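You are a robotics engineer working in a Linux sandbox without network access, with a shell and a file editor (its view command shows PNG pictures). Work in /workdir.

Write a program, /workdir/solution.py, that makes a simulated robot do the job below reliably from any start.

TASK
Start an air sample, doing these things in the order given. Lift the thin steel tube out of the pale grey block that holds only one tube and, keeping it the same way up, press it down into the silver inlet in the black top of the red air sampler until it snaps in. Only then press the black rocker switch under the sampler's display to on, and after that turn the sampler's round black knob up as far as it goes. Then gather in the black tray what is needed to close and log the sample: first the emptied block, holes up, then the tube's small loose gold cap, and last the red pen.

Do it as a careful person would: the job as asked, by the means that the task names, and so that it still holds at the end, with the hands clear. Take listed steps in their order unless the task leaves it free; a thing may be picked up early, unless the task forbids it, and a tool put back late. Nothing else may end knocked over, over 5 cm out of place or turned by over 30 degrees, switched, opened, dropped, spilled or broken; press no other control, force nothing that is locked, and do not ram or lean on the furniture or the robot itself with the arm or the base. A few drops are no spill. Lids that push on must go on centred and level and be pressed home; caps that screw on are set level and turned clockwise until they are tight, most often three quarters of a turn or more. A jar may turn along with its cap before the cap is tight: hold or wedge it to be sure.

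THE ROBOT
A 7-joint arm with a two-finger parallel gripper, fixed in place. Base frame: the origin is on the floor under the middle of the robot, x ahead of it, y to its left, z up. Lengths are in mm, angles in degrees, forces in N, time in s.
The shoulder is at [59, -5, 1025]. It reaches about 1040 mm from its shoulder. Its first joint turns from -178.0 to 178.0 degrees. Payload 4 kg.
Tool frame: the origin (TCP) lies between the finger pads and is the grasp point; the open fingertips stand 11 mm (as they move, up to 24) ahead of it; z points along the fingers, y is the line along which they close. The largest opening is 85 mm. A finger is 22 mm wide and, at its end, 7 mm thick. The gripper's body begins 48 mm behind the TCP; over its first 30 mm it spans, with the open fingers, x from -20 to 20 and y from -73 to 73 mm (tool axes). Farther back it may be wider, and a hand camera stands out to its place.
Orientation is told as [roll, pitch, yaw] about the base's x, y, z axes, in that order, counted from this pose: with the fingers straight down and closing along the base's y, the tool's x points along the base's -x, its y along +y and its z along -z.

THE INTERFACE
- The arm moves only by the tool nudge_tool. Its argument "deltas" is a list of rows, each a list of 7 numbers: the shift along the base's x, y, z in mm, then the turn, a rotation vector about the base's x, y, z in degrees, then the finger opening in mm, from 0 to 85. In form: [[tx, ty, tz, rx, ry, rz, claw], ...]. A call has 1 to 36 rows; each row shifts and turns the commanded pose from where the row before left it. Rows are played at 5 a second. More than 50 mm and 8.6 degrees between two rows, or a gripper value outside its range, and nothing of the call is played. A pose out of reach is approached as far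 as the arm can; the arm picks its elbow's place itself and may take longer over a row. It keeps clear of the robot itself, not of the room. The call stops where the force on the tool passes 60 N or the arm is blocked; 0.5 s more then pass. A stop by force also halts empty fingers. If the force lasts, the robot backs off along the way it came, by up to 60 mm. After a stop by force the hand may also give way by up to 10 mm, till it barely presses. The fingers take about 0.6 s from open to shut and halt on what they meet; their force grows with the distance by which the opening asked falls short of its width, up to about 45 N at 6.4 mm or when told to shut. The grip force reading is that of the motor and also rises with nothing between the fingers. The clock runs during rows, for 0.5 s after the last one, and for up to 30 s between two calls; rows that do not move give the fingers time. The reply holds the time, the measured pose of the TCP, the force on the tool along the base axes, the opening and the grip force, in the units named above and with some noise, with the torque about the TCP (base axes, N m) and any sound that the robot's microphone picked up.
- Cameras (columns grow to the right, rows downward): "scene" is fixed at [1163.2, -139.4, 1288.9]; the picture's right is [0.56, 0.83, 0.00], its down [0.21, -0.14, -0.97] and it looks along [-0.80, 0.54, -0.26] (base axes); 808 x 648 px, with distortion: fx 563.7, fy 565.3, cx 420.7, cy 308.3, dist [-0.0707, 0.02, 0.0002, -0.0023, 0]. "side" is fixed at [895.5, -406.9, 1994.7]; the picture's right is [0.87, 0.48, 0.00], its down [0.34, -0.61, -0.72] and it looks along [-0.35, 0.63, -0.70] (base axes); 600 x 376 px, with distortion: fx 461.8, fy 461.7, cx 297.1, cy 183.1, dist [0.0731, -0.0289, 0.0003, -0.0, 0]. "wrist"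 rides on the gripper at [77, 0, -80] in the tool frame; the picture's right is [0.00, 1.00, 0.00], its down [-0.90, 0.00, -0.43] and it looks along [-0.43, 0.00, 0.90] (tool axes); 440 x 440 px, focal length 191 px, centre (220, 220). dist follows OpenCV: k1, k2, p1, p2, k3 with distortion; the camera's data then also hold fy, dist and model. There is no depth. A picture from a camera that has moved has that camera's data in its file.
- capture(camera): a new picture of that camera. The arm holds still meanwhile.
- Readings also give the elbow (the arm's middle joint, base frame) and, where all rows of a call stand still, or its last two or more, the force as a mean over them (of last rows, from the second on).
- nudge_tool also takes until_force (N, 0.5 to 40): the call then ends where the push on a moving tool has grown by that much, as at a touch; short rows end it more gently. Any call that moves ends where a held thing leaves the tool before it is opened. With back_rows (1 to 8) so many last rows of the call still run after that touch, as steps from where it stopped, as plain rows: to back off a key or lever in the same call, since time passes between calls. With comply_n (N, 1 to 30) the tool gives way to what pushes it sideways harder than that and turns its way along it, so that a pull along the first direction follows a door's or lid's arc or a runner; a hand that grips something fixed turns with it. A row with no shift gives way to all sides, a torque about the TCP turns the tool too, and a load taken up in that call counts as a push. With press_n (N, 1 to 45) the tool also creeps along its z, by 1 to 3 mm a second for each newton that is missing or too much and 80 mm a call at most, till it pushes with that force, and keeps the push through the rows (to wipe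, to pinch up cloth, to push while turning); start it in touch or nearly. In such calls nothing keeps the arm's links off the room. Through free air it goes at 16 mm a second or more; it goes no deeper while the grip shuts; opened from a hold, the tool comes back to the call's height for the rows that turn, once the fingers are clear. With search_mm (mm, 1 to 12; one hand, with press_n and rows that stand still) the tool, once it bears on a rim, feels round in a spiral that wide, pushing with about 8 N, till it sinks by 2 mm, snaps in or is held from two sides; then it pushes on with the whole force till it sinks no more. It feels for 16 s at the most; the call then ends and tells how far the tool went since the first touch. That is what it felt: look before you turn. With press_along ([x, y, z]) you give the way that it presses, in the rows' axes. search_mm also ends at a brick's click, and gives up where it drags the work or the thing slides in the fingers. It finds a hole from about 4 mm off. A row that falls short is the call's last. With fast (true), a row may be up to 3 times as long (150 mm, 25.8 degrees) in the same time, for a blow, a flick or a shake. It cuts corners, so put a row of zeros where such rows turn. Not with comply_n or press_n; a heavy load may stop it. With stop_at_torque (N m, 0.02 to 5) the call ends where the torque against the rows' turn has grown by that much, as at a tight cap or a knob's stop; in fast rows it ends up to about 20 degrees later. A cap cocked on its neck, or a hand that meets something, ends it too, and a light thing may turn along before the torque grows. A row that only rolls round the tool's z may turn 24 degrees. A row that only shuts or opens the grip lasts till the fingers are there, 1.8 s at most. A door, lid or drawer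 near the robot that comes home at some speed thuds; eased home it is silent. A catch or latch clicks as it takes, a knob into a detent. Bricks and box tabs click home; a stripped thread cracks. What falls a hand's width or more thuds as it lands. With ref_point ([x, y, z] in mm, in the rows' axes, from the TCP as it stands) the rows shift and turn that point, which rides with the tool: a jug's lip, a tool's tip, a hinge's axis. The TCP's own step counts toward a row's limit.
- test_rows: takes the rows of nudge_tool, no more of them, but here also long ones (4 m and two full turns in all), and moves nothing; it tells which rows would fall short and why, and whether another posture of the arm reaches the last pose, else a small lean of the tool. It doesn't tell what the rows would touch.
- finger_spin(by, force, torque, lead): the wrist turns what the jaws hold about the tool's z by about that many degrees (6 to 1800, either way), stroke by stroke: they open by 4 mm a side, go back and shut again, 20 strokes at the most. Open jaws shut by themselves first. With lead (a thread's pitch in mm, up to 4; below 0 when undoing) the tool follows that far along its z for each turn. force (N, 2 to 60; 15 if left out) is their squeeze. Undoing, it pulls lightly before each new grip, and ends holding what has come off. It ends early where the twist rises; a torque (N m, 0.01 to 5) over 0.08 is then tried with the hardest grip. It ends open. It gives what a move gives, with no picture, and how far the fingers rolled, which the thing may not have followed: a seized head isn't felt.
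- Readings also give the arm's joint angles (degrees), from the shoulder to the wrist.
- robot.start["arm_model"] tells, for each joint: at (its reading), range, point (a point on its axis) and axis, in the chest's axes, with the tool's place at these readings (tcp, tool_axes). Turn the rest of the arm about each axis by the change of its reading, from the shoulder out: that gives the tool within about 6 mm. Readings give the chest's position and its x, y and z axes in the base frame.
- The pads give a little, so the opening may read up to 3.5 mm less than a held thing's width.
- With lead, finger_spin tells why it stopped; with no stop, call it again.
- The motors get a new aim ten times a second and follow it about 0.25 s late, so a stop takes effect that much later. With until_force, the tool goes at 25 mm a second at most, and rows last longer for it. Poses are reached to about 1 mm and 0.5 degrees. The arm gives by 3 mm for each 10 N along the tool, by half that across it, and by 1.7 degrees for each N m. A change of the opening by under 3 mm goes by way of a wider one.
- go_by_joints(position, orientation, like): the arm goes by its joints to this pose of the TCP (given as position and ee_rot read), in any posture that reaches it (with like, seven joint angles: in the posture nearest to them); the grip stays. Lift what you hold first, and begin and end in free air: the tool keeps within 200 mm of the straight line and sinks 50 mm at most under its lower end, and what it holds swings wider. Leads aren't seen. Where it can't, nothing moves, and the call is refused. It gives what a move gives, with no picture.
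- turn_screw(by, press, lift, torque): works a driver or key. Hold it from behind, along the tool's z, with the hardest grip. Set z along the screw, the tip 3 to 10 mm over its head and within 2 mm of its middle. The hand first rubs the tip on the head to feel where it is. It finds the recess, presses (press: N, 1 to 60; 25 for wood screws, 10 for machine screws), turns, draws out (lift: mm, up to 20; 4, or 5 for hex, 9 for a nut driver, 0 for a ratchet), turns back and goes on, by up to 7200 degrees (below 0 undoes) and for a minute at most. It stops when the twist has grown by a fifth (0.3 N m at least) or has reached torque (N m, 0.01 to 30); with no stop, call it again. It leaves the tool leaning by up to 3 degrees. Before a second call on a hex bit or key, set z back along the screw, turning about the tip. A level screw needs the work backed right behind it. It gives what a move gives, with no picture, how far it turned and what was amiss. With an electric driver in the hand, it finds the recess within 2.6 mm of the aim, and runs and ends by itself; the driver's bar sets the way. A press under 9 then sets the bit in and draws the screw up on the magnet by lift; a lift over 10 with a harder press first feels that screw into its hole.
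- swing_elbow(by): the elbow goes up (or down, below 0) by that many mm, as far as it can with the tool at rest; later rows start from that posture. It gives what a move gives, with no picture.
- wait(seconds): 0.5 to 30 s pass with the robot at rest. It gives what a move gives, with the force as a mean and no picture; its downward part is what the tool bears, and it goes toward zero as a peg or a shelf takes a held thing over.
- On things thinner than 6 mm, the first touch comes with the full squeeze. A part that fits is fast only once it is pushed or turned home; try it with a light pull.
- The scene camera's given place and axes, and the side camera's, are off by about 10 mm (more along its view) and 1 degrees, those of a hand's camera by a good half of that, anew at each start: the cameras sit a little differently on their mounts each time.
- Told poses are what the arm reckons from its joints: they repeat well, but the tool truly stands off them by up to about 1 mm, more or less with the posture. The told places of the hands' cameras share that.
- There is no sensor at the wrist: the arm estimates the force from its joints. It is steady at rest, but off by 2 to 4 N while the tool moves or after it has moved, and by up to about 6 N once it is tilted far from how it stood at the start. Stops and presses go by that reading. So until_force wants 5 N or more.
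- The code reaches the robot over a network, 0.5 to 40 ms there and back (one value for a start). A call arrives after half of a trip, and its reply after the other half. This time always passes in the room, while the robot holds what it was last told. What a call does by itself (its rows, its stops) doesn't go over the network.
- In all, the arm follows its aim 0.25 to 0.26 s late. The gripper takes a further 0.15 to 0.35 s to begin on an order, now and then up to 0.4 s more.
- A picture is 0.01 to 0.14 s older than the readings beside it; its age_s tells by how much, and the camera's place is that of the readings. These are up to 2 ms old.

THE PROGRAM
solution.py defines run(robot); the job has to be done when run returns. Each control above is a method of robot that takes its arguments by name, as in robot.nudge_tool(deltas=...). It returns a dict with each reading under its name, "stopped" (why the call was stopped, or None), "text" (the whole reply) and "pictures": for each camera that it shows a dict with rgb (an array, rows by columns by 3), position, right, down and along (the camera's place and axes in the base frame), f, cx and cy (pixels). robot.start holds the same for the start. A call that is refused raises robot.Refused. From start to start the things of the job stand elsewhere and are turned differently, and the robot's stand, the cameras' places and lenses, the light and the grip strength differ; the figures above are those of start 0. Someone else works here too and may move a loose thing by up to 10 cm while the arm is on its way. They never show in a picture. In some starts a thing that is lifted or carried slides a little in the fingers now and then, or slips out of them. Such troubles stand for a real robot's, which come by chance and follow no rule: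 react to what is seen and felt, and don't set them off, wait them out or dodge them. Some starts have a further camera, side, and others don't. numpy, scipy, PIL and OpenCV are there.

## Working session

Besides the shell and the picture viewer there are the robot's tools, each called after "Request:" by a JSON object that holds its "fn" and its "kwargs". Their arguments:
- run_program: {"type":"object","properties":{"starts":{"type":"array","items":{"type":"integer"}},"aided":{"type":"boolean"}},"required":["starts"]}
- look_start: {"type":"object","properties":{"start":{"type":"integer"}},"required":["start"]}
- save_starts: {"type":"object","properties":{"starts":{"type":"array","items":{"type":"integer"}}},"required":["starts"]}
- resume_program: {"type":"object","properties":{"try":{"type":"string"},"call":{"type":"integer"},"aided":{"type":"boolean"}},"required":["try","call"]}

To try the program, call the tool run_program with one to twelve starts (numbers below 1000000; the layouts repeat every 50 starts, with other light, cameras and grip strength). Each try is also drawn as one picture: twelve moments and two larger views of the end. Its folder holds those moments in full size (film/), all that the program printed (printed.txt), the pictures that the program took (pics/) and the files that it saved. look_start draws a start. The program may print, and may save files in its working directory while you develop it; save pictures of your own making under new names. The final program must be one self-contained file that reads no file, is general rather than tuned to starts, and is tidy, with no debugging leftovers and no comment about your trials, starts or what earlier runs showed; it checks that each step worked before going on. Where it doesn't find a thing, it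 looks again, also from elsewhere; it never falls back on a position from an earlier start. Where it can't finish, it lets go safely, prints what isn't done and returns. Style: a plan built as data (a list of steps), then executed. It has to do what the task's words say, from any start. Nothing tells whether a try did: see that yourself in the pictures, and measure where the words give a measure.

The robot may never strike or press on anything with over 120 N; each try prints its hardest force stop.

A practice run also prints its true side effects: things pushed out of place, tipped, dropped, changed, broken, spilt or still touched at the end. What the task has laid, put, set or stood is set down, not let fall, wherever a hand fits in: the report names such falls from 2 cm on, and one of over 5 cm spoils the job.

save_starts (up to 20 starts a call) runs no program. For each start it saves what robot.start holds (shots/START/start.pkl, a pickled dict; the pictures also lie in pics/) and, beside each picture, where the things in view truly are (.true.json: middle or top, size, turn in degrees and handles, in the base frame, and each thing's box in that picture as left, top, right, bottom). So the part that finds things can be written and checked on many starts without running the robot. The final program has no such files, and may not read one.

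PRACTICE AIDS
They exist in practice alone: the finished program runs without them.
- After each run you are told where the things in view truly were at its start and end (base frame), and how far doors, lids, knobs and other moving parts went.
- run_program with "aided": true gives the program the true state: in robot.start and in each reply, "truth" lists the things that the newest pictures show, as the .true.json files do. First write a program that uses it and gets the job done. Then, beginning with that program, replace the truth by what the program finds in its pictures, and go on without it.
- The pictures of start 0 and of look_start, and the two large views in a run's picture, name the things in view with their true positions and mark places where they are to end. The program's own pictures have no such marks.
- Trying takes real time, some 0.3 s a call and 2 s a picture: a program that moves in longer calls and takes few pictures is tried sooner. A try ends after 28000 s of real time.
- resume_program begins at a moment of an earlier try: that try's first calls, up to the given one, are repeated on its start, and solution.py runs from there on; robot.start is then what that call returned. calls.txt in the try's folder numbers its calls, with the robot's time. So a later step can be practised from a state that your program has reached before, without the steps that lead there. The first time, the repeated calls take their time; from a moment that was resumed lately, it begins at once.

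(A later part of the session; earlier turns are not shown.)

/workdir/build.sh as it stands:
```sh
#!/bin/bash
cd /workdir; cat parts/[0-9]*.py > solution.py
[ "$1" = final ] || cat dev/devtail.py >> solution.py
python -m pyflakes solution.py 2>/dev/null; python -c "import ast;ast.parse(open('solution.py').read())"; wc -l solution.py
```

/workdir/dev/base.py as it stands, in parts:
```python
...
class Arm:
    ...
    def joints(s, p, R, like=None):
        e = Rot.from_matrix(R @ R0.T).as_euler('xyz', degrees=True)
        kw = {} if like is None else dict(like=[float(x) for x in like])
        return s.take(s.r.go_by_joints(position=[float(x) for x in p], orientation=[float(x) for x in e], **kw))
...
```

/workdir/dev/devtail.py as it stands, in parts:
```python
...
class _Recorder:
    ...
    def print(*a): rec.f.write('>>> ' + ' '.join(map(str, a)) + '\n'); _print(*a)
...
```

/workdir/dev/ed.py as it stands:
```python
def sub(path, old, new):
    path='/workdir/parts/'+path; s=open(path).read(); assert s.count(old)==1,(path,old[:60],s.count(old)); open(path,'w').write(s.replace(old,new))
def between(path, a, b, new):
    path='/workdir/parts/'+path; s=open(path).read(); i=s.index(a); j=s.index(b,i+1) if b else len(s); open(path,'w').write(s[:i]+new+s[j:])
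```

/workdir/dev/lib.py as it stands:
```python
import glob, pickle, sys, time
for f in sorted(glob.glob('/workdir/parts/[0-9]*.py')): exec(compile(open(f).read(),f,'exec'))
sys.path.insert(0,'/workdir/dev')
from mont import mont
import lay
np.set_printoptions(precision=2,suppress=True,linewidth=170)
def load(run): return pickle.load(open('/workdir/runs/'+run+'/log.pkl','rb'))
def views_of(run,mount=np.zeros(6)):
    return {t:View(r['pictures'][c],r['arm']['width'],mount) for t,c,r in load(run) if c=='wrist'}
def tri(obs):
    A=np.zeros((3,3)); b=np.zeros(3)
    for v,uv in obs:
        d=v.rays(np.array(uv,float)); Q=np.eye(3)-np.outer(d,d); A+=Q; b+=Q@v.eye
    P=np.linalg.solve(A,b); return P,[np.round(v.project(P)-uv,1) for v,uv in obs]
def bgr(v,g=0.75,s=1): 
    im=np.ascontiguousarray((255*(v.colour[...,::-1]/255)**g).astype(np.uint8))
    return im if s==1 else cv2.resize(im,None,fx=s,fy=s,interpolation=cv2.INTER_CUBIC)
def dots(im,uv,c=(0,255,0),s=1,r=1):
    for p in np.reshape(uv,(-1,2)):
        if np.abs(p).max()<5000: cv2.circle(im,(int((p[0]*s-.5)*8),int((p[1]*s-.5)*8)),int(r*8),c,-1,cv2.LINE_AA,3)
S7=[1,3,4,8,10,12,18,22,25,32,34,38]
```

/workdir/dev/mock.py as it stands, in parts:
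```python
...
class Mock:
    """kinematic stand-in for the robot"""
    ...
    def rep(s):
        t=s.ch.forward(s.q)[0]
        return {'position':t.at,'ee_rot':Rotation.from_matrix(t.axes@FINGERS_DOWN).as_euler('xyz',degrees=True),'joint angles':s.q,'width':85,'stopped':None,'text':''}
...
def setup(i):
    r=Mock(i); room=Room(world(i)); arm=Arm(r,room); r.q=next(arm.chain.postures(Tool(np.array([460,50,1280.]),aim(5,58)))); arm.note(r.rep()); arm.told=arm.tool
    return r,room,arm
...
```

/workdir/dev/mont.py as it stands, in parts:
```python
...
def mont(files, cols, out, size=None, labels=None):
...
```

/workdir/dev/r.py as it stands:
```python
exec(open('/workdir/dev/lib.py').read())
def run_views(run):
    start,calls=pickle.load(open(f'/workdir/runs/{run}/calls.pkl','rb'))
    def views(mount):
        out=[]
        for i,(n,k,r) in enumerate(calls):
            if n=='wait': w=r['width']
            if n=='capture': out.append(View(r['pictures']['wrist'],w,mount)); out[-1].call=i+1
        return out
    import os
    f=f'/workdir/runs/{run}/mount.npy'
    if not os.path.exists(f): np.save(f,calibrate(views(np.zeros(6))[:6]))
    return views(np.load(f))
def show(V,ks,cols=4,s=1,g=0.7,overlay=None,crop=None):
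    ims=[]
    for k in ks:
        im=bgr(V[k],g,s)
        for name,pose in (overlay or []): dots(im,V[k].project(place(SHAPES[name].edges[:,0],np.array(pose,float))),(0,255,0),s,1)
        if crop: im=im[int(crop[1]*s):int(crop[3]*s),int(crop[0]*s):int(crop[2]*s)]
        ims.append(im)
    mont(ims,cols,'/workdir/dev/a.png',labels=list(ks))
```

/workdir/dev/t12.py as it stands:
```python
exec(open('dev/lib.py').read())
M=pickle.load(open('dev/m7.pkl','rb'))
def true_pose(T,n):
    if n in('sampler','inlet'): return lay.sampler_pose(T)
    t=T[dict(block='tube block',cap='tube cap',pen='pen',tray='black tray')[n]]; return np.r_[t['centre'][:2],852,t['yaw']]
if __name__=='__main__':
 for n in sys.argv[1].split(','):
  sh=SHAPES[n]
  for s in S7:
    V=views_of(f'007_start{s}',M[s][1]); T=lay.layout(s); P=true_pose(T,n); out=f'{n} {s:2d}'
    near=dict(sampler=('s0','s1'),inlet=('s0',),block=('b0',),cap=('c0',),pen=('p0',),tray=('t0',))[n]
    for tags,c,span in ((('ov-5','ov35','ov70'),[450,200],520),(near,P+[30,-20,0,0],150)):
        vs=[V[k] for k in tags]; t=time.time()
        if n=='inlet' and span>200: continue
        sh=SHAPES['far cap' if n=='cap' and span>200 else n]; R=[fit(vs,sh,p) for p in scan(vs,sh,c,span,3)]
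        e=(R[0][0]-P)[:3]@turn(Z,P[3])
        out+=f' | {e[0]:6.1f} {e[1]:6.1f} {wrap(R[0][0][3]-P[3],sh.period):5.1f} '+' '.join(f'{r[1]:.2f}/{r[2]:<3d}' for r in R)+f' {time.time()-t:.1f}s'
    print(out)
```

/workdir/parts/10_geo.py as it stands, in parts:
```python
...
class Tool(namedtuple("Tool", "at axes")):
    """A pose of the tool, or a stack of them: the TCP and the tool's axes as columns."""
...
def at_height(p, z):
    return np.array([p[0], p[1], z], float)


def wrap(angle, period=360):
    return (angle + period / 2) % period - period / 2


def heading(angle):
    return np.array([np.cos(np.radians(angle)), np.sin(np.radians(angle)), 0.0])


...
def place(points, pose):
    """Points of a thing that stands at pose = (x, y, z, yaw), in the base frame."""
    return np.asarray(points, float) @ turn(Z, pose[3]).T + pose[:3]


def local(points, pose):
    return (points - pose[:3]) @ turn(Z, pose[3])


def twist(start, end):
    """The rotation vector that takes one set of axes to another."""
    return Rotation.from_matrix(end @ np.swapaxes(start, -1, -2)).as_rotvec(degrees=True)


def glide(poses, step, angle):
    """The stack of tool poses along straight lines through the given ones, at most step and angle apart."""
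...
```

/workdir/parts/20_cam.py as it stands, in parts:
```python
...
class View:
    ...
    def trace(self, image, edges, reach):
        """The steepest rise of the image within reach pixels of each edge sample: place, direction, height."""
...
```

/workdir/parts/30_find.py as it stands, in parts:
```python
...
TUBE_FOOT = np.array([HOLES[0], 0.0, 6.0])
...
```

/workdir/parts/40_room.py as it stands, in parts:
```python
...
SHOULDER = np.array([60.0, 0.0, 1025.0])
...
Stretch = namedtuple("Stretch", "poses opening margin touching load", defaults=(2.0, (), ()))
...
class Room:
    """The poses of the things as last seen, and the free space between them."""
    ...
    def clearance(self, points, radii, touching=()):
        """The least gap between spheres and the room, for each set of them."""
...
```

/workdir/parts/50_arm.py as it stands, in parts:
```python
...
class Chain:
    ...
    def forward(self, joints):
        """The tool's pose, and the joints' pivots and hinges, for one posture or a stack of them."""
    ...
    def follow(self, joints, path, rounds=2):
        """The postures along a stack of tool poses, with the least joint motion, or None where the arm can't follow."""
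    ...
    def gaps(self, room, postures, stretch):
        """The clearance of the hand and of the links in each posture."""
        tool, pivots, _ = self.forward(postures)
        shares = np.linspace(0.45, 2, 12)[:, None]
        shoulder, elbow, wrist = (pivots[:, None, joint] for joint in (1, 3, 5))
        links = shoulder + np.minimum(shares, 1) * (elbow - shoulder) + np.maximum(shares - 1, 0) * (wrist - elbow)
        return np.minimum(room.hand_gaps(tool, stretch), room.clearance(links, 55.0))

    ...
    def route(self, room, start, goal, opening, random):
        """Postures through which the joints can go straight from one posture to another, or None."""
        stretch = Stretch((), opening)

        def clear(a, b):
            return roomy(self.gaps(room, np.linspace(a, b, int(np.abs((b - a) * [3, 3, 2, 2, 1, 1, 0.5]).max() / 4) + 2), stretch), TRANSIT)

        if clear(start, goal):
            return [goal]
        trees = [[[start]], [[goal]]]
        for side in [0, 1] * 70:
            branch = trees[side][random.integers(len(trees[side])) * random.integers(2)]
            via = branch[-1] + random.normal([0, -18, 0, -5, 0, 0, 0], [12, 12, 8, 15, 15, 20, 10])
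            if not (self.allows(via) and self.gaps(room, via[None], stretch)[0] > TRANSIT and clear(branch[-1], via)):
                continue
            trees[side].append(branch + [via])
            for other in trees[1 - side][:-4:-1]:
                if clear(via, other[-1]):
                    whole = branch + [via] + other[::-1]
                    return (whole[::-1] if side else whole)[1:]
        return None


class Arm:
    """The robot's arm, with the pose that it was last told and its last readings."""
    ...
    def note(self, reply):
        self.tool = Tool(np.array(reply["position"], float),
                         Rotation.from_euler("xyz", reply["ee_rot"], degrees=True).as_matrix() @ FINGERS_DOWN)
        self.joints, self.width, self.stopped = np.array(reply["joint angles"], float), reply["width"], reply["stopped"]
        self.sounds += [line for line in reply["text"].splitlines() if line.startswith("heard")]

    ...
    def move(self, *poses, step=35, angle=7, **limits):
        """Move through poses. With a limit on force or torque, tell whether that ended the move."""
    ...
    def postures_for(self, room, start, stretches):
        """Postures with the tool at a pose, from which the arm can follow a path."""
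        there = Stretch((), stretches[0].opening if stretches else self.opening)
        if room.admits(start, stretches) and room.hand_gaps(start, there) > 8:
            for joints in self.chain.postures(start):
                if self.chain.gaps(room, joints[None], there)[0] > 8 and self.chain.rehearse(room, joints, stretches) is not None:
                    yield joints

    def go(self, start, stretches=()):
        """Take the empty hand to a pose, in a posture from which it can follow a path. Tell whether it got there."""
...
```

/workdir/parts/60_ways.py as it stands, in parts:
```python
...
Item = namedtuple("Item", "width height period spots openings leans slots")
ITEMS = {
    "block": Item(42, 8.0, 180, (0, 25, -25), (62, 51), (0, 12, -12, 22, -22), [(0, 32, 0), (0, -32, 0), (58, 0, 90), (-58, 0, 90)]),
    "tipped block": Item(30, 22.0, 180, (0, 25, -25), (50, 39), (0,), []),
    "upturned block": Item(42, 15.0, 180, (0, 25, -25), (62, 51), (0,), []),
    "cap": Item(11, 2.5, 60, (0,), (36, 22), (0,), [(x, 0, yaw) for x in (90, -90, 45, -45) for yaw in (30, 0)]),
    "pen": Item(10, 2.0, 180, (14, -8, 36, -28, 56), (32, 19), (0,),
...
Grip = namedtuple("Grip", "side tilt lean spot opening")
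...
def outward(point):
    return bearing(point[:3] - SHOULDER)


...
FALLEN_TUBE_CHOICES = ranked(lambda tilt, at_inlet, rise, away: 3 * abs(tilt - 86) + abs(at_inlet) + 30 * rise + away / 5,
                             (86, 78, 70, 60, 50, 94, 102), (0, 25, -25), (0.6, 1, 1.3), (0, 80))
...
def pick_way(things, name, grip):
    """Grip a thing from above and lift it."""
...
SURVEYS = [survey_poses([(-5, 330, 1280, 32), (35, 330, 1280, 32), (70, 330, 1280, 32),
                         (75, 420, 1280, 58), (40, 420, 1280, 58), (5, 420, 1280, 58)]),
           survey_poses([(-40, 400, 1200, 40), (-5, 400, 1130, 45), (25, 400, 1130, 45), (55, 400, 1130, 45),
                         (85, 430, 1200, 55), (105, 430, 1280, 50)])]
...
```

Request:
{"fn": "run_program", "kwargs": {"starts": [8,9,11,12,15,16], "aided": true}}

```text
start 8: the program ran to its end; ended at 1177 s after 821 calls; force stops 0; side effects: sampler knob was not taken as far as it goes; picture: runs/023_start8/film.png
truly, at the start (base frame, mm): air sampler middle [383.0, 676.0, 1025.0], turned 27.0 degrees; sampler switch middle [380.0, 571.0, 1026.0], turned to -11.0 degrees (shut -11.0, open 11.0); flow knob middle [462.0, 610.0, 1026.0], turned to -0.0 degrees (shut 0.0, open 180.0); tube block middle [59.0, 800.0, 867.0], turned 97.0 degrees; black tray top [490.0, 269.0, 854.0], turned 158.0 degrees; tube cap middle [226.0, 552.0, 858.0], turned -45.0 degrees; pen middle [228.0, 482.0, 857.0], turned -45.0 degrees; black tray middle [490.0, 269.0, 877.0], turned 158.0 degrees
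truly, at the end (base frame, mm): air sampler middle [383.0, 676.0, 1025.0], turned 27.0 degrees; sampler switch middle [380.0, 571.0, 1026.0], turned to -11.0 degrees (shut -11.0, open 11.0); flow knob middle [462.0, 610.0, 1026.0], turned to -0.0 degrees (shut 0.0, open 180.0); tube block middle [59.0, 800.0, 867.0], turned 97.0 degrees; black tray top [490.0, 269.0, 854.0], turned 158.0 degrees; tube cap middle [226.0, 552.0, 858.0], turned -45.0 degrees; pen middle [228.0, 482.0, 857.0], turned -45.0 degrees; sorbent tube middle [145.0, 734.0, 899.0], turned 114.0 degrees
truly, parts that move: sampler switch turns from -11 (shut) to 11 (open) degrees: -11 at the start, -11 to -11 on the way, -11 at the end; flow knob turns from 0 (shut) to 180 (open) degrees: -0 at the start, -0 to -0 on the way, -0 at the end; lab balance tare button slides from 0 (shut) to 2 (open) mm: -0 at the start, -0 to -0 on the way, -0 at the end
press the tube into the inlet: DROPPED ON PURPOSE
press the tube into the inlet: not found: fallen tube
press the tube into the inlet: not found: fallen tube
press the tube into the inlet: not found: fallen tube
press the tube into the inlet: not found: fallen tube
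press the tube into the inlet: not found: fallen tube
press the tube into the inlet: not found: fallen tube
press the tube into the inlet: not found: fallen tube
Not done: press the tube into the inlet; press the switch to on; turn the knob up; turn the sampler back as it stood; put the block in the tray; put the cap in the tray; put the pen in the tray; take the hand clear

start 9: the program ran to its end; ended at 384 s after 216 calls; force stops 0; side effects: sorbent tube tipped; sampler knob was not taken as far as it goes; picture: runs/023_start9/film.png
truly, at the start (base frame, mm): air sampler middle [355.0, 573.0, 1025.0], turned -81.0 degrees; sampler switch middle [257.0, 609.0, 1026.0], turned to -11.0 degrees (shut -11.0, open 11.0); flow knob middle [268.0, 519.0, 1026.0], turned to -0.0 degrees (shut 0.0, open 180.0); tube block middle [99.0, 682.0, 867.0], turned -76.0 degrees; black tray top [455.0, 173.0, 854.0], turned -26.0 degrees; tube cap middle [191.0, 445.0, 858.0], turned -45.0 degrees; pen middle [200.0, 342.0, 857.0], turned -110.0 degrees; black tray middle [455.0, 173.0, 877.0], turned -26.0 degrees
truly, at the end (base frame, mm): air sampler middle [355.0, 573.0, 1025.0], turned -81.0 degrees; sampler switch middle [257.0, 609.0, 1026.0], turned to -11.0 degrees (shut -11.0, open 11.0); flow knob middle [268.0, 519.0, 1026.0], turned to -0.0 degrees (shut 0.0, open 180.0); tube block middle [99.0, 682.0, 867.0], turned -76.0 degrees; black tray top [455.0, 173.0, 854.0], turned -26.0 degrees; tube cap middle [191.0, 445.0, 858.0], turned -45.0 degrees; pen middle [200.0, 342.0, 857.0], turned -110.0 degrees
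truly, parts that move: sampler switch turns from -11 (shut) to 11 (open) degrees: -11 at the start, -11 to -11 on the way, -11 at the end; flow knob turns from 0 (shut) to 180 (open) degrees: -0 at the start, -0 to -0 on the way, -0 at the end; sample drawer slides from 0 (shut) to 360 (open) mm: 0 at the start, 0 to 0 on the way, 0 at the end; record drawer slides from 0 (shut) to 360 (open) mm: 0 at the start, 0 to 0 on the way, 0 at the end; lab balance side door slides from 0 (shut) to 108 (open) mm: 0 at the start, 0 to 0 on the way, 0 at the end
press the tube into the inlet: DROPPED ON PURPOSE
press the tube into the inlet: no way is open to the arm
press the tube into the inlet: no way is open to the arm
press the tube into the inlet: no way is open to the arm
press the tube into the inlet: no way is open to the arm
press the tube into the inlet: no way is open to the arm
press the tube into the inlet: no way is open to the arm
press the tube into the inlet: no way is open to the arm
Not done: press the tube into the inlet; press the switch to on; turn the knob up; turn the sampler back as it stood; put the block in the tray; put the cap in the tray; put the pen in the tray; take the hand clear

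start 11: the program ran to its end; ended at 297 s after 184 calls; force stops 0; side effects: sorbent tube tipped; sampler knob was not taken as far as it goes; picture: runs/023_start11/film.png
truly, at the start (base frame, mm): air sampler middle [463.0, 768.0, 1025.0], turned -18.0 degrees; sampler switch middle [387.0, 697.0, 1026.0], turned to -11.0 degrees (shut -11.0, open 11.0); flow knob middle [472.0, 666.0, 1026.0], turned to -0.0 degrees (shut 0.0, open 180.0); tube block middle [169.0, 672.0, 867.0], turned -105.0 degrees; black tray top [477.0, 243.0, 854.0], turned -56.0 degrees; tube cap middle [262.0, 516.0, 858.0], turned -45.0 degrees; pen middle [339.0, 373.0, 857.0], turned -132.0 degrees; black tray middle [477.0, 243.0, 877.0], turned -56.0 degrees
truly, at the end (base frame, mm): air sampler middle [463.0, 768.0, 1025.0], turned -18.0 degrees; sampler switch middle [387.0, 697.0, 1026.0], turned to -11.0 degrees (shut -11.0, open 11.0); flow knob middle [472.0, 666.0, 1026.0], turned to -0.0 degrees (shut 0.0, open 180.0); tube block middle [169.0, 672.0, 867.0], turned -105.0 degrees; black tray top [477.0, 243.0, 854.0], turned -56.0 degrees; tube cap middle [262.0, 516.0, 858.0], turned -45.0 degrees; pen middle [339.0, 373.0, 857.0], turned -132.0 degrees; sorbent tube middle [309.0, 734.0, 856.0], turned -78.0 degrees
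truly, parts that move: sampler switch turns from -11 (shut) to 11 (open) degrees: -11 at the start, -11 to -11 on the way, -11 at the end; flow knob turns from 0 (shut) to 180 (open) degrees: -0 at the start, -0 to -0 on the way, -0 at the end; record drawer slides from 0 (shut) to 360 (open) mm: 0 at the start, 0 to 0 on the way, 0 at the end; sample drawer slides from 0 (shut) to 360 (open) mm: 0 at the start, 0 to 0 on the way, 0 at the end
press the tube into the inlet: DROPPED ON PURPOSE
press the tube into the inlet: no way is open to the arm
press the tube into the inlet: no way is open to the arm
press the tube into the inlet: no way is open to the arm
press the tube into the inlet: no way is open to the arm
press the tube into the inlet: no way is open to the arm
press the tube into the inlet: no way is open to the arm
press the tube into the inlet: no way is open to the arm
Not done: press the tube into the inlet; press the switch to on; turn the knob up; turn the sampler back as it stood; put the block in the tray; put the cap in the tray; put the pen in the tray; take the hand clear

start 12: the program ran to its end; ended at 1109 s after 739 calls; force stops 0; side effects: sampler knob was not taken as far as it goes; picture: runs/023_start12/film.png
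truly, at the start (base frame, mm): air sampler middle [478.0, 572.0, 1025.0], turned 19.0 degrees; sampler switch middle [460.0, 470.0, 1026.0], turned to -11.0 degrees (shut -11.0, open 11.0); flow knob middle [546.0, 496.0, 1026.0], turned to -0.0 degrees (shut 0.0, open 180.0); tube block middle [99.0, 607.0, 867.0], turned -104.0 degrees; black tray top [571.0, 141.0, 854.0], turned -58.0 degrees; tube cap middle [262.0, 445.0, 858.0], turned -45.0 degrees; pen middle [339.0, 334.0, 857.0], turned -172.0 degrees; black tray middle [571.0, 141.0, 877.0], turned -58.0 degrees
truly, at the end (base frame, mm): air sampler middle [478.0, 572.0, 1025.0], turned 19.0 degrees; sampler switch middle [460.0, 470.0, 1026.0], turned to -11.0 degrees (shut -11.0, open 11.0); flow knob middle [546.0, 496.0, 1026.0], turned to -0.0 degrees (shut 0.0, open 180.0); tube block middle [99.0, 607.0, 867.0], turned -104.0 degrees; black tray top [571.0, 141.0, 854.0], turned -58.0 degrees; tube cap middle [262.0, 445.0, 858.0], turned -45.0 degrees; pen middle [339.0, 334.0, 857.0], turned -172.0 degrees; sorbent tube middle [126.0, 643.0, 929.0], turned -117.0 degrees
truly, parts that move: sampler switch turns from -11 (shut) to 11 (open) degrees: -11 at the start, -11 to -11 on the way, -11 at the end; flow knob turns from 0 (shut) to 180 (open) degrees: -0 at the start, -0 to -0 on the way, -0 at the end; lab balance tare button slides from 0 (shut) to 2 (open) mm: -0 at the start, -0 to -0 on the way, -0 at the end; lab balance side door slides from 0 (shut) to 108 (open) mm: 0 at the start, 0 to 0 on the way, 0 at the end
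press the tube into the inlet: DROPPED ON PURPOSE
press the tube into the inlet: not found: fallen tube
press the tube into the inlet: not found: fallen tube
press the tube into the inlet: not found: fallen tube
press the tube into the inlet: not found: fallen tube
press the tube into the inlet: not found: fallen tube
press the tube into the inlet: not found: fallen tube
press the tube into the inlet: not found: fallen tube
Not done: press the tube into the inlet; press the switch to on; turn the knob up; turn the sampler back as it stood; put the block in the tray; put the cap in the tray; put the pen in the tray; take the hand clear

start 15: the program ran to its end; ended at 1213 s after 807 calls; force stops 0; side effects: sampler knob was not taken as far as it goes; picture: runs/023_start15/film.png
truly, at the start (base frame, mm): air sampler middle [429.0, 735.0, 1025.0], turned -134.0 degrees; sampler switch middle [398.0, 835.0, 1026.0], turned to -11.0 degrees (shut -11.0, open 11.0); flow knob middle [334.0, 772.0, 1026.0], turned to -0.0 degrees (shut 0.0, open 180.0); tube block middle [86.0, 734.0, 867.0], turned -163.0 degrees; black tray top [503.0, 241.0, 854.0], turned -125.0 degrees; tube cap middle [226.0, 552.0, 858.0], turned -45.0 degrees; pen middle [392.0, 496.0, 857.0], turned -108.0 degrees; black tray middle [503.0, 241.0, 877.0], turned -125.0 degrees
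truly, at the end (base frame, mm): air sampler middle [430.0, 742.0, 1025.0], turned -108.0 degrees; sampler switch middle [358.0, 817.0, 1026.0], turned to -11.0 degrees (shut -11.0, open 11.0); flow knob middle [328.0, 733.0, 1026.0], turned to 0.0 degrees (shut 0.0, open 180.0); tube block middle [86.0, 734.0, 867.0], turned -163.0 degrees; black tray top [503.0, 241.0, 854.0], turned -125.0 degrees; tube cap middle [226.0, 552.0, 858.0], turned -45.0 degrees; pen middle [392.0, 496.0, 857.0], turned -108.0 degrees
truly, parts that move: sampler switch turns from -11 (shut) to 11 (open) degrees: -11 at the start, -11 to -11 on the way, -11 at the end; flow knob turns from 0 (shut) to 180 (open) degrees: -0 at the start, -0 to -0 on the way, 0 at the end; lab balance tare button slides from 0 (shut) to 2 (open) mm: -0 at the start, -0 to -0 on the way, -0 at the end; lab balance side door slides from 0 (shut) to 108 (open) mm: 0 at the start, 0 to 0 on the way, 0 at the end; safety drawer slides from 0 (shut) to 360 (open) mm: 0 at the start, 0 to 0 on the way, 0 at the end; record drawer slides from 0 (shut) to 360 (open) mm: 0 at the start, 0 to 0 on the way, 0 at the end; sample drawer slides from 0 (shut) to 360 (open) mm: 0 at the start, 0 to 0 on the way, 0 at the end
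press the tube into the inlet: DROPPED ON PURPOSE
press the tube into the inlet: not found: fallen tube
press the tube into the inlet: not found: fallen tube
press the tube into the inlet: not found: fallen tube
press the tube into the inlet: not found: fallen tube
press the tube into the inlet: not found: fallen tube
press the tube into the inlet: not found: fallen tube
press the tube into the inlet: not found: fallen tube
Not done: press the tube into the inlet; press the switch to on; turn the knob up; turn the sampler back as it stood; put the block in the tray; put the cap in the tray; put the pen in the tray; take the hand clear

start 16: the program ran to its end; ended at 152 s after 8 calls; force stops 0; side effects: sampler knob was not taken as far as it goes; picture: runs/023_start16/film.png
truly, at the start (base frame, mm): air sampler middle [411.0, 675.0, 1025.0], turned -33.0 degrees; sampler switch middle [320.0, 625.0, 1026.0], turned to -11.0 degrees (shut -11.0, open 11.0); flow knob middle [394.0, 574.0, 1026.0], turned to -0.0 degrees (shut 0.0, open 180.0); tube block middle [209.0, 641.0, 867.0], turned -37.0 degrees; black tray top [651.0, 151.0, 854.0], turned 53.0 degrees; tube cap middle [226.0, 481.0, 858.0], turned -45.0 degrees; pen middle [260.0, 338.0, 857.0], turned 71.0 degrees; black tray middle [651.0, 151.0, 877.0], turned 53.0 degrees
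truly, at the end (base frame, mm): air sampler middle [411.0, 675.0, 1025.0], turned -33.0 degrees; sampler switch middle [320.0, 625.0, 1026.0], turned to -11.0 degrees (shut -11.0, open 11.0); flow knob middle [394.0, 574.0, 1026.0], turned to -0.0 degrees (shut 0.0, open 180.0); tube block middle [209.0, 641.0, 867.0], turned -37.0 degrees; black tray top [651.0, 151.0, 854.0], turned 53.0 degrees; tube cap middle [226.0, 481.0, 858.0], turned -45.0 degrees; pen middle [260.0, 338.0, 857.0], turned 71.0 degrees; black tray middle [651.0, 151.0, 877.0], turned 53.0 degrees
truly, parts that move: sampler switch turns from -11 (shut) to 11 (open) degrees: -11 at the start, -11 to -11 on the way, -11 at the end; flow knob turns from 0 (shut) to 180 (open) degrees: -0 at the start, -0 to -0 on the way, -0 at the end
find the things: not found: sampler, tray, block, cap, pen
find the things: not found: sampler, tray, block, cap, pen
find the things: not found: sampler, tray, block, cap, pen
find the things: not found: sampler, tray, block, cap, pen
find the things: not found: sampler, tray, block, cap, pen
find the things: not found: sampler, tray, block, cap, pen
find the things: not found: sampler, tray, block, cap, pen
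find the things: not found: sampler, tray, block, cap, pen
Not done: find the things; bring the sampler's controls within reach; press the tube into the inlet; press the switch to on; turn the knob up; turn the sampler back as it stood; put the block in the tray; put the cap in the tray; put the pen in the tray; take the hand clear
```

```bash
cd /workdir && head -c 900 runs/023_start16/trace.txt; ./build.sh; cat > dev/t24.py <<'E'
exec(open('/workdir/dev/mock.py').read())
for i in range(40):
    r=Mock(i); room=Room(); arm=Arm(r,room); tool=arm.told; q0=arm.joints.copy()
    g0=arm.chain.gaps(room,arm.joints[None],Stretch((),85))[0]
    try: arm.move(Tool(at_height(SHOULDER + heading(outward(tool.at)) * 310, 1140), tool.axes))
    except Trouble as e: print(i,e)
    g=arm.chain.gaps(room,arm.joints[None],Stretch((),85))[0]
    ok=[arm.go(p) for p in SURVEYS[0]]
    print(i,tool.at.round(),q0.round(),round(g0),round(g),''.join('x.'[int(o)] for o in ok),len(r.log))
E
python dev/t24.py
```

```text
== find the things
1 nudge 1 t=1.2 p=[369.9, -3.4, 1139.9] F=[0.6, -2.2, -0.8] T=[0.19, 0.0, 0.1] w=85.3 q=[-115, -32, -66, 89, -30, 103, -135]  
>>> find the things: not found: sampler, tray, block, cap, pen
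2 nudge 1 t=22.9 p=[369.9, -3.5, 1139.8] F=[-0.5, -1.4, -2.3] T=[0.06, -0.19, 0.05] w=85.3 q=[-115, -32, -66, 89, -30, 103, -135]  
>>> find the things: not found: sampler, tray, block, cap, pen
3 nudge 1 t=44.4 p=[369.9, -3.4, 1139.8] F=[-1.8, -0.5, -2.0] T=[0.02, -0.32, 0.05] w=85.3 q=[-115, -32, -66, 89, -30, 103, -135]  
>>> find the things: not found: sampler, tray, block, cap, pen
4 nudge 1 t=66.7 p=[369.9, -3.4, 1139.8] F=[-0.7, 0.3, -0.7] T=[-0.08, -0.15, 0.01] w=85.3 q=[-115, -32, -66, 89, -30, 103, -135]  
>>> find the things: not found: sampler, tray, block, cap, pen
5 nudge 1 t=87.6 p=[369.9, -3.4, 1139.8] F=[-0.7, -0.1, -1.4] T=[-0.05, -0.1, 0.06] w=85.3 q=[-115, -32, -1538 solution.py
0 [ 372.  -43. 1129.] [  -7.    0.    2.   91.    0.   89. -172.] 53 51 ...... 7
1 [ 374.  -12. 1129.] [  68.   33.  118.   93.  -29.  102. -133.] 62 62 ...... 13
2 [ 374.   -8. 1129.] [  69.   33.  118.   93.  -30.  102. -133.] 62 62 ...... 13
3 the arm fell short of its goal
3 [ 498.   24. 1130.] [-32.  27. -60.  69.  23.  96. 157.] -17 71 ...... 12
4 [ 372.  -39. 1129.] [  -7.    0.    0.   91.    0.   89. -172.] 53 51 ...... 7
5 the arm fell short of its goal
5 [ 497.   26. 1130.] [-31.  27. -60.  69.  23.  96. 157.] -17 71 ...... 12
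6 [ 374.  -29. 1129.] [  68.   29.  115.   93.  -27.  100. -134.] 64 64 ...... 13
7 [ 372.  -29. 1129.] [  -7.    0.   -1.   91.    0.   89. -174.] 52 51 ...... 7
8 [ 372.   28. 1129.] [  74.   35.  120.   93.  -31.  104. -137.] 60 61 ...... 14
9 [ 371.   33. 1129.] [111. -28.  70.  93.  26.  97. 139.] 66 66 ...... 13
10 [ 372.   20. 1129.] [111. -30.  68.  93.  28.  98. 139.] 64 65 ...... 13
11 [ 373.    6. 1129.] [111. -33.  67.  93.  31. 100. 138.] 62 63 ...... 13
12 [ 372.  -35. 1129.] [ -11.    0.   -4.   91.    0.   89. -173.] 52 50 ...... 7
13 [ 374.   -3. 1129.] [ 81.  -7.  74.  93.   7.  89. 173.] 83 83 ...... 12
14 [ 374.  -12. 1129.] [ -72.   24. -101.   90.   24.   94.  153.] 70 70 ...... 13
15 [ 372.   30. 1129.] [111. -28.  69.  93.  27.  97. 139.] 66 67 ...... 13
16 [ 374.   -3. 1130.] [-116.  -32.  -68.   90.  -30.  102. -135.] 62 62 xxxxxx 0
17 the arm fell short of its goal
17 [ 499.   -4. 1130.] [-36.  27. -62.  69.  24.  96. 160.] -17 71 ...... 12
18 [ 373.   11. 1129.] [112. -33.  67.  93.  30. 100. 137.] 63 63 ...... 13
19 the arm fell short of its goal
19 [ 499.    5. 1130.] [-34.  27. -61.  69.  24.  96. 159.] -17 71 ...... 12
20 the arm fell short of its goal
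20 [ 498.   36. 1130.] [-30.  27. -60.  69.  23.  96. 156.] -17 71 ...... 12
21 [ 373.    1. 1129.] [-111.  -26.  -73.   90.  -25.   97. -144.] 67 63 xxxxxx 0
22 [ 373.  -12. 1129.] [ -55.   47. -121.   90.   42.  112.  123.] 57 57 ...... 14
23 [ 374.   -8. 1130.] [  69.   33.  118.   93.  -30.  102. -133.] 62 62 ...... 13
24 [ 374.   -1. 1129.] [ 80.  -7.  74.  93.   7.  89. 173.] 83 83 ...... 12
25 [ 490.  -97. 1129.] [   5.   18.   27.   71.   -8.   92. -160.] -18 53 ...... 6
26 [ 373.  -20. 1129.] [  69.   30.  116.   93.  -27.  100. -135.] 64 64 ...... 13
27 [ 374.   -9. 1129.] [-113.  -27.  -72.   90.  -26.   98. -141.] 66 66 xxxxxx 0
28 [ 488. -103. 1129.] [  -1.   18.   18.   71.   -6.   92. -161.] -18 52 ...... 6
29 [ 374.   -5. 1129.] [-112.  -27.  -72.   90.  -26.   98. -141.] 66 66 xxxxxx 0
30 [ 492.  -83. 1129.] [   2.   18.   19.   71.   -6.   92. -164.] -18 52 ...... 6
31 [ 373.    6. 1129.] [111. -33.  67.  93.  31. 100. 138.] 63 63 ...... 13
32 [ 371.  -49. 1130.] [-127.  -36.  -64.   90.  -33.  105. -122.] 60 60 xxxxxx 0
33 [ 373.   10. 1129.] [111. -33.  67.  93.  30. 100. 137.] 63 63 ...... 13
34 [ 488. -104. 1130.] [   2.   18.   24.   71.   -7.   93. -160.] -17 52 ...... 6
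35 [ 374.  -15. 1130.] [-114.  -27.  -72.   90.  -26.   98. -140.] 66 66 xxxxxx 0
36 [ 372.  -35. 1129.] [  -7.    0.   -0.   91.    0.   89. -173.] 53 51 ...... 7
37 [ 490.  -92. 1129.] [   6.   18.   26.   71.   -8.   93. -160.] -17 53 ...... 6
38 [ 490.  -87. 1128.] [   6.   18.   27.   71.   -8.   93. -161.] -19 53 ...... 6
39 [ 370.  -55. 1129.] [-128.  -36.  -65.   90.  -33.  104. -121.] 60 60 xxxxxx 0
```

```bash
cd /workdir && cat > dev/t25.py <<'E'
exec(open('/workdir/dev/mock.py').read())
for i in (16,39,14,9):
    r=Mock(i); room=Room(); arm=Arm(r,room); tool=arm.told
    arm.move(Tool(at_height(SHOULDER + heading(outward(tool.at)) * 310, 1140), tool.axes))
    print(i,arm.joints.round(),arm.chain.limits.T, r.start['elbow'])
    p=SURVEYS[0][0]; path=glide([arm.tool,p],14,4); q=arm.chain.follow(arm.joints,path)
    if q is None:
        for k in range(1,len(path.at)):
            qq=arm.chain.follow(arm.joints,Tool(path.at[:k],path.axes[:k]))
            if qq is None: break
            last=qq[-1]
        print(' follow fails at',k,len(path.at),last.round())
    else: print(' gaps',arm.chain.gaps(room,q,Stretch((),85)).round(), q[-1].round())
    for g in list(arm.postures_for(room,p,()))[:3]:
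        print('  goal',g.round(),arm.chain.gaps(room,np.linspace(arm.joints,g,12),Stretch((),85)).round())
E
python dev/t25.py
```

```text
16 [-115.  -32.  -67.   89.  -30.  103. -135.] [[-172. -123. -172.    5. -172. -114. -172.]
 [ 172.  123.  172.  142.  172.  114.  172.]] [152.0, 211.1, 1377.0]
 gaps [ 62.  63.  63.  63.  64.  64.  65.  65.  62.  57.  52.  48.  43.  39.  34.  28.  23.  17.  12.   6.  -0.  -6. -12. -16. -21. -25. -28. -31. -33. -34. -34. -34. -33.
 -31. -28. -25. -22. -18. -14. -10.  -8.  -7.  -5.  -3.  -0.] [-32. -18. -13.  85. -11.  81.  11.]
  goal [ -5. -17.   0.  86.  -0.  80.   0.] [ 62.  63.  40.  12. -16. -46. -57. -36. -11.   2.  18.  34.]
  goal [ 31. -20.  18.  86.  15.  82. -15.] [ 62.  56.  22. -18. -60. -61. -24. -10.  16.  42.  65.  73.]
  goal [  31.  -20.   18.   86. -165.  -82.  165.] [ 62.  23.  16. -18. -60. -61. -24. -10.  16.  42.  65.  73.]
39 [-127.  -35.  -64.   89.  -32.  106. -122.] [[-172. -123. -172.    5. -172. -114. -172.]
 [ 172.  123.  172.  142.  172.  114.  172.]] [205.9, 203.0, 1364.1]
 gaps [ 60.  61.  61.  61.  61.  62.  62.  62.  63.  63.  63.  64.  64.  62.  58.  53.  47.  41.  36.  29.  23.  16.  10.   4.  -2.  -9. -15. -22. -28. -33. -37. -41. -44.
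 -45. -45. -44. -42. -39. -36. -32. -27. -22. -18. -13.  -9.] [-41. -19. -18.  85. -15.  82.  15.]
  goal [ -5. -17.   0.  86.  -0.  80.   0.] [ 60.  61.  62.  37.   5. -28. -58. -50. -18.  -0.  17.  34.]
  goal [ 31. -20.  18.  86.  15.  82. -15.] [ 60.  61.  48.   9. -36. -83. -36. -13.  14.  42.  66.  73.]
  goal [  31.  -20.   18.   86. -165.  -82.  165.] [ 60.  21.  19.   9. -36. -83. -36. -13.  14.  42.  66.  73.]
14 [ -73.   24. -102.   88.   23.   96.  153.] [[-172. -123. -172.    5. -172. -114. -172.]
 [ 172.  123.  172.  142.  172.  114.  172.]] [98.9, -163.1, 1410.8]
 follow fails at 9 45 [ -65.   26. -105.   85.   32.  104.  171.]
  goal [ -5. -18.   0.  86.  -0.  80.   0.] [70. 74. 77. 72. 62. 59. 55. 38. 30. 23. 25. 34.]
  goal [ 31. -20.  18.  86.  15.  82. -15.] [70. 74. 78. 66. 57. 57. 49. 38. 35. 39. 57. 73.]
  goal [  31.  -20.   18.   86. -165.  -82.  165.] [ 70.  56. -22. -36.  36.  68.  49.  38.  35.  39.  57.  73.]
9 [111. -27.  69.  91.  26.  98. 140.] [[-172. -123. -172.    5. -172. -114. -172.]
 [ 172.  123.  172.  142.  172.  114.  172.]] [138.8, -175.1, 1399.1]
 follow fails at 13 45 [124. -31.  64.  87.  39. 113. 171.]
  goal [ -5. -17.   0.  86.  -0.  80.   0.] [66. 67. 68. 69. 69. 70. 71. 72. 73. 68. 52. 34.]
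  goal [ 31. -20.  18.  86.  15.  82. -15.] [66. 67. 68. 68. 69. 69. 70. 70. 71. 72. 72. 73.]
  goal [  31.  -20.   18.   86. -165.  -82.  165.] [66. 67. 58. 68. 69. 69. 70. 70. 71. 72. 72. 73.]
```

```bash
cd /workdir && python - <<'E'
exec(open('/workdir/dev/ed.py').read())
sub('50_arm.py','''            via = branch[-1] + random.normal([0, -18, 0, -5, 0, 0, 0], [12, 12, 8, 15, 15, 20, 10])''',
'''            upright = [0, -18 * np.sign(branch[-1][1]), 0, -5, 0, 0, 0]
            via = branch[-1] + random.normal(upright, [12, 12, 8, 15, 15, 20, 10])''')
E
./build.sh; cat > dev/t24.py <<'E'
exec(open('/workdir/dev/mock.py').read())
rng=np.random.default_rng(1); bad=0; n=0
def variants(ch,q):
    yield q
    tool=ch.forward(q)[0]
    for k in range(6):
        g=np.array([rng.uniform(-170,170),rng.uniform(-45,45),0,90,0,95,0]); g[2]=wrap(g[0]-outward(tool.at)*1+rng.normal(0,5)); g[6]=rng.uniform(-170,170)
        r=least_squares(lambda j:np.r_[(ch.forward(j)[0].at-tool.at)/300,twist(ch.forward(j)[0].axes,tool.axes)/60,(j-g)*1e-4],g,bounds=(ch.limits[:,0]-3,ch.limits[:,1]+3))
        if np.abs(r.fun[:6]).max()<0.01 and ch.forward(r.x)[1][3][2]>1330: yield r.x
for i in range(40):
  out=[]
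  r=Mock(i)
  for q0 in variants(r.ch,r.q.copy()):
    r=Mock(i); r.q=q0; room=Room(); arm=Arm(r,room); arm.note(r.rep()); arm.told=tool=arm.tool; t=time.time()
    try: arm.move(Tool(at_height(SHOULDER + heading(outward(tool.at)) * 310, 1140), tool.axes))
    except Trouble as e: pass
    ok=[arm.go(p) for p in SURVEYS[0]]; n+=1
    if not all(ok): bad+=1; print(i,q0.round(),''.join('x.'[int(o)] for o in ok),arm.chain.gaps(room,q0[None],Stretch((),85)).round(),round(time.time()-t),flush=True)
print(n,bad)
E
timeout 550 python dev/t24.py
```

```text
1539 solution.pyTraceback (most recent call last):
  File "/workdir/dev/t24.py", line 13, in <module>
    for q0 in variants(r.ch,r.q.copy()):
              ~~~~~~~~^^^^^^^^^^^^^^^^^
  File "/workdir/dev/t24.py", line 8, in variants
    r=least_squares(lambda j:np.r_[(ch.forward(j)[0].at-tool.at)/300,twist(ch.forward(j)[0].axes,tool.axes)/60,(j-g)*1e-4],g,bounds=(ch.limits[:,0]-3,ch.limits[:,1]+3))
    return func(*args, **kwargs)
    raise ValueError("Initial guess is outside of provided bounds")
ValueError: Initial guess is outside of provided bounds
```

```bash
cd /workdir && sed -i 's/; g\[6\]=rng.uniform(-170,170)/; g[6]=rng.uniform(-170,170); g=np.clip(g,-170,170)/' dev/t24.py; timeout 550 python dev/t24.py
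```

```text
252 0
```

```bash
cd /workdir && python - <<'E'
exec(open('/workdir/dev/r.py').read())
import re
ims=[]
for s in (8,12,15,9,11):
    run=f'023_start{s}'; V=run_views(run); tr=open(f'runs/{run}/trace.txt').read()
    ks=[int(k) for k in re.findall(r'picture (\d+)',tr.split('DROPPED')[1])]
    print(s,[l[:80] for l in tr.split('>>> press')[0].splitlines()[-3:-2]], [l for l in tr.splitlines() if l.startswith('   ')][-1][-70:])
    ims.append(bgr(V[ks[2]],0.7,1))
    if s==15: ims.append(bgr(V[ks[10]],0.7,1))
    del V
mont(ims,3,'dev/a.png')
E
```

```text
8 ['61 nudge 7 t=98.1 p=[144.0, 728.8, 1152.3] F=[0.2, 2.0, -0.1] T=[-0.3, -0.02, 0.'] .6] pen=[214.2, 497.4, 852.0, 313.8] block=[59.1, 799.2, 852.0, 276.6]
12 ['70 nudge 2 t=122.3 p=[122.9, 639.7, 1019.0] F=[-2.2, 0.3, -2.3] T=[0.37, -0.06, '] .0] pen=[359.3, 336.5, 852.0, 187.6] block=[98.0, 606.8, 852.0, 256.3]
15 ['100 nudge 10 t=177.9 p=[232.8, 740.7, 1228.7] F=[2.3, 3.0, -0.5] T=[-0.25, 0.28,']  sampler=[414.9, 746.4, 850.9, 252.0] block=[86.1, 733.6, 852.0, 17.1]
9 ['64 nudge 7 t=103.4 p=[141.9, 685.8, 1124.6] F=[-1.1, 4.0, 0.4] T=[-0.17, -0.1, -'] k=[99.5, 681.5, 852.0, 104.1] fallen tube=[142.6, 751.5, 852.0, 122.1]
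11 ['60 nudge 8 t=93.1 p=[236.5, 716.7, 1125.9] F=[-2.1, -1.1, 0.2] T=[-0.27, 0.11, 0'] k=[169.4, 673.0, 852.0, 254.9] fallen tube=[310.6, 734.7, 852.0, 10.2]
```

View /workdir/dev/a.png

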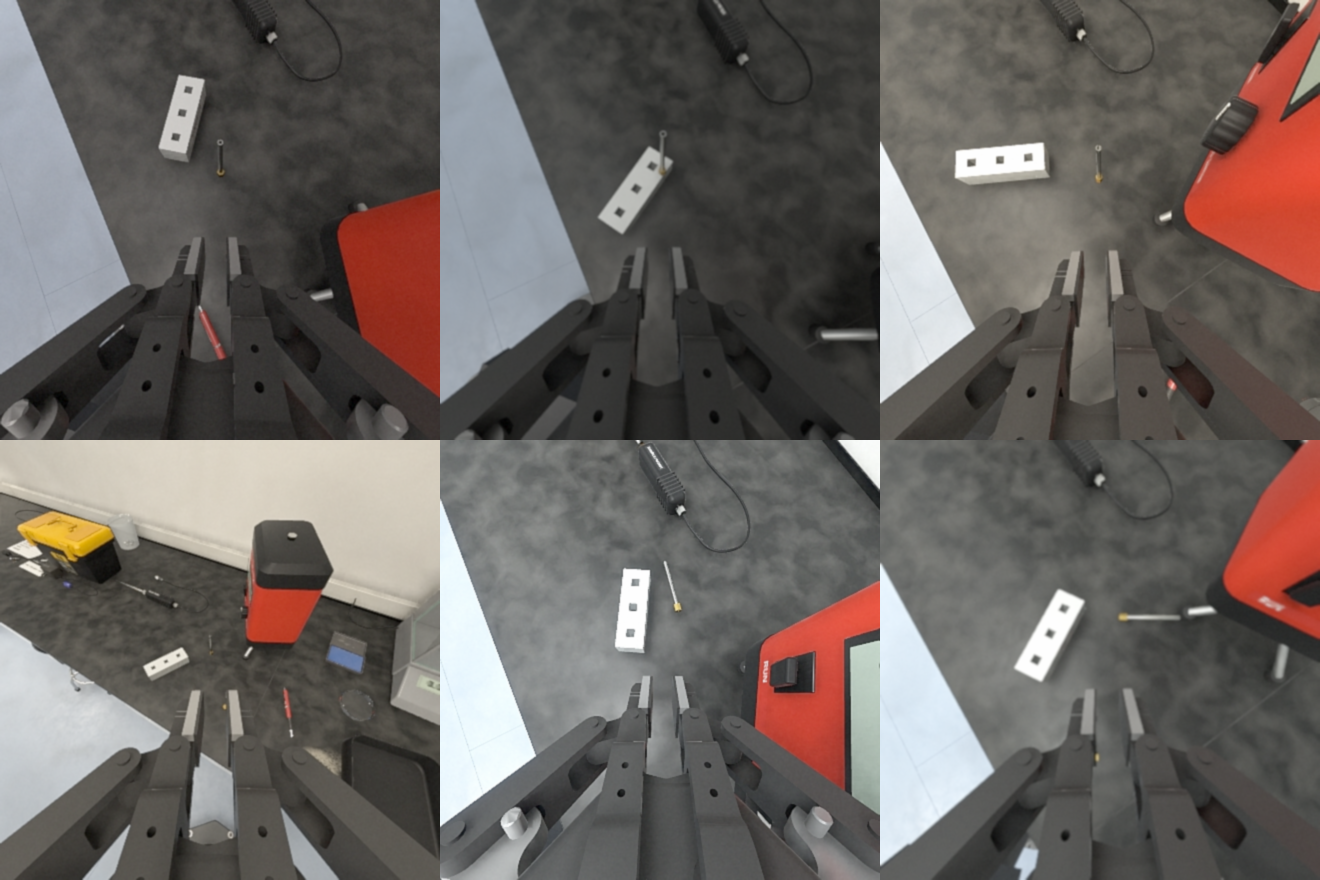

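```bash
cd /workdir && cat > dev/t26.py <<'E'
exec(open('/workdir/dev/mock.py').read())
ITEMS['fallen tube']=Item(6,1.5,180,(8,-15,30),(30,18),(0,14,-14),[(0,0,y) for y in (0,90)])
rng=np.random.default_rng(0); res=[]
def any_way(arm,room,way_of,choices):
    for c in choices:
        for _ in arm.postures_for(room,*way_of(room.things,*c)): return c
for i in range(int(sys.argv[1]),int(sys.argv[2])):
    r,room,arm=setup(i); th=room.things; th.pop('tube'); th.pop('inlet'); room.absent=['tube','seated tube']
    foot=place(TUBE_FOOT,th['block']); out=''
    for k in range(6):
        while True:
            p=np.r_[(foot+rng.uniform(0,1)*(th['sampler'][:3]-foot))[:2]+rng.normal(0,35,2),852,rng.uniform(0,360)]
            pts=place(np.linspace([-48,0,5],[48,0,5],9),p); th.pop('fallen tube',None)
            if np.any(np.abs(local(p[:3],th['sampler'])[:2])>[110,80]) and Room(th,['tube']).clearance(pts,0.)>2: break
        th['fallen tube']=p; t=time.time()
        d=any_way(arm,room,fallen_tube_way,FALLEN_TUBE_CHOICES) is not None
        def pick(sides):
            gs=[Grip(*g) for g in itertools.product(sides,(0,18,36,50,60),(0,14,-14),(8,-15,30),(30,18) if len(sides)==2 else (52,))]
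            return any_way(arm,room,lambda t,g:pick_way(t,'fallen tube',g),[(g,) for g in gs]) is not None
        a=d or pick((0,180)); b=a or pick((30,-30,60,-60,150,210,120,240))
        res.append((d,a,b)); out+='D' if d else 'r' if a else 's' if b else '-'
    print(i,out,end='; ',flush=True)
print(np.mean(res,0))
E
(timeout 560 python dev/t26.py 0 12 &  timeout 560 python dev/t26.py 12 24; wait)
```

```text
0 rrrrrr; 1 rrDrDr; 12 rrDrDD; 13 rrDrrr; 2 DrrrDr; 14 DrDrDs; 3 DDrDrr; 15 rrrrrs; 4 rrrrrr; 16 sr-s-s; 17 rrDrrD; 5 DDDDDr; 6 DrDDrD; 7 rrsrrD; 18 srrDrD; 8 DsDrrr; 9 rrrrrr; 10 rrrrrD; 11 sDssrr; [0.29 0.93 1.  ]
19 rrDrrr; 20 DrDDDD; 21 rrrrDr; 22 rrDrrr; 23 rrrrrs; [0.26 0.88 0.97]
```

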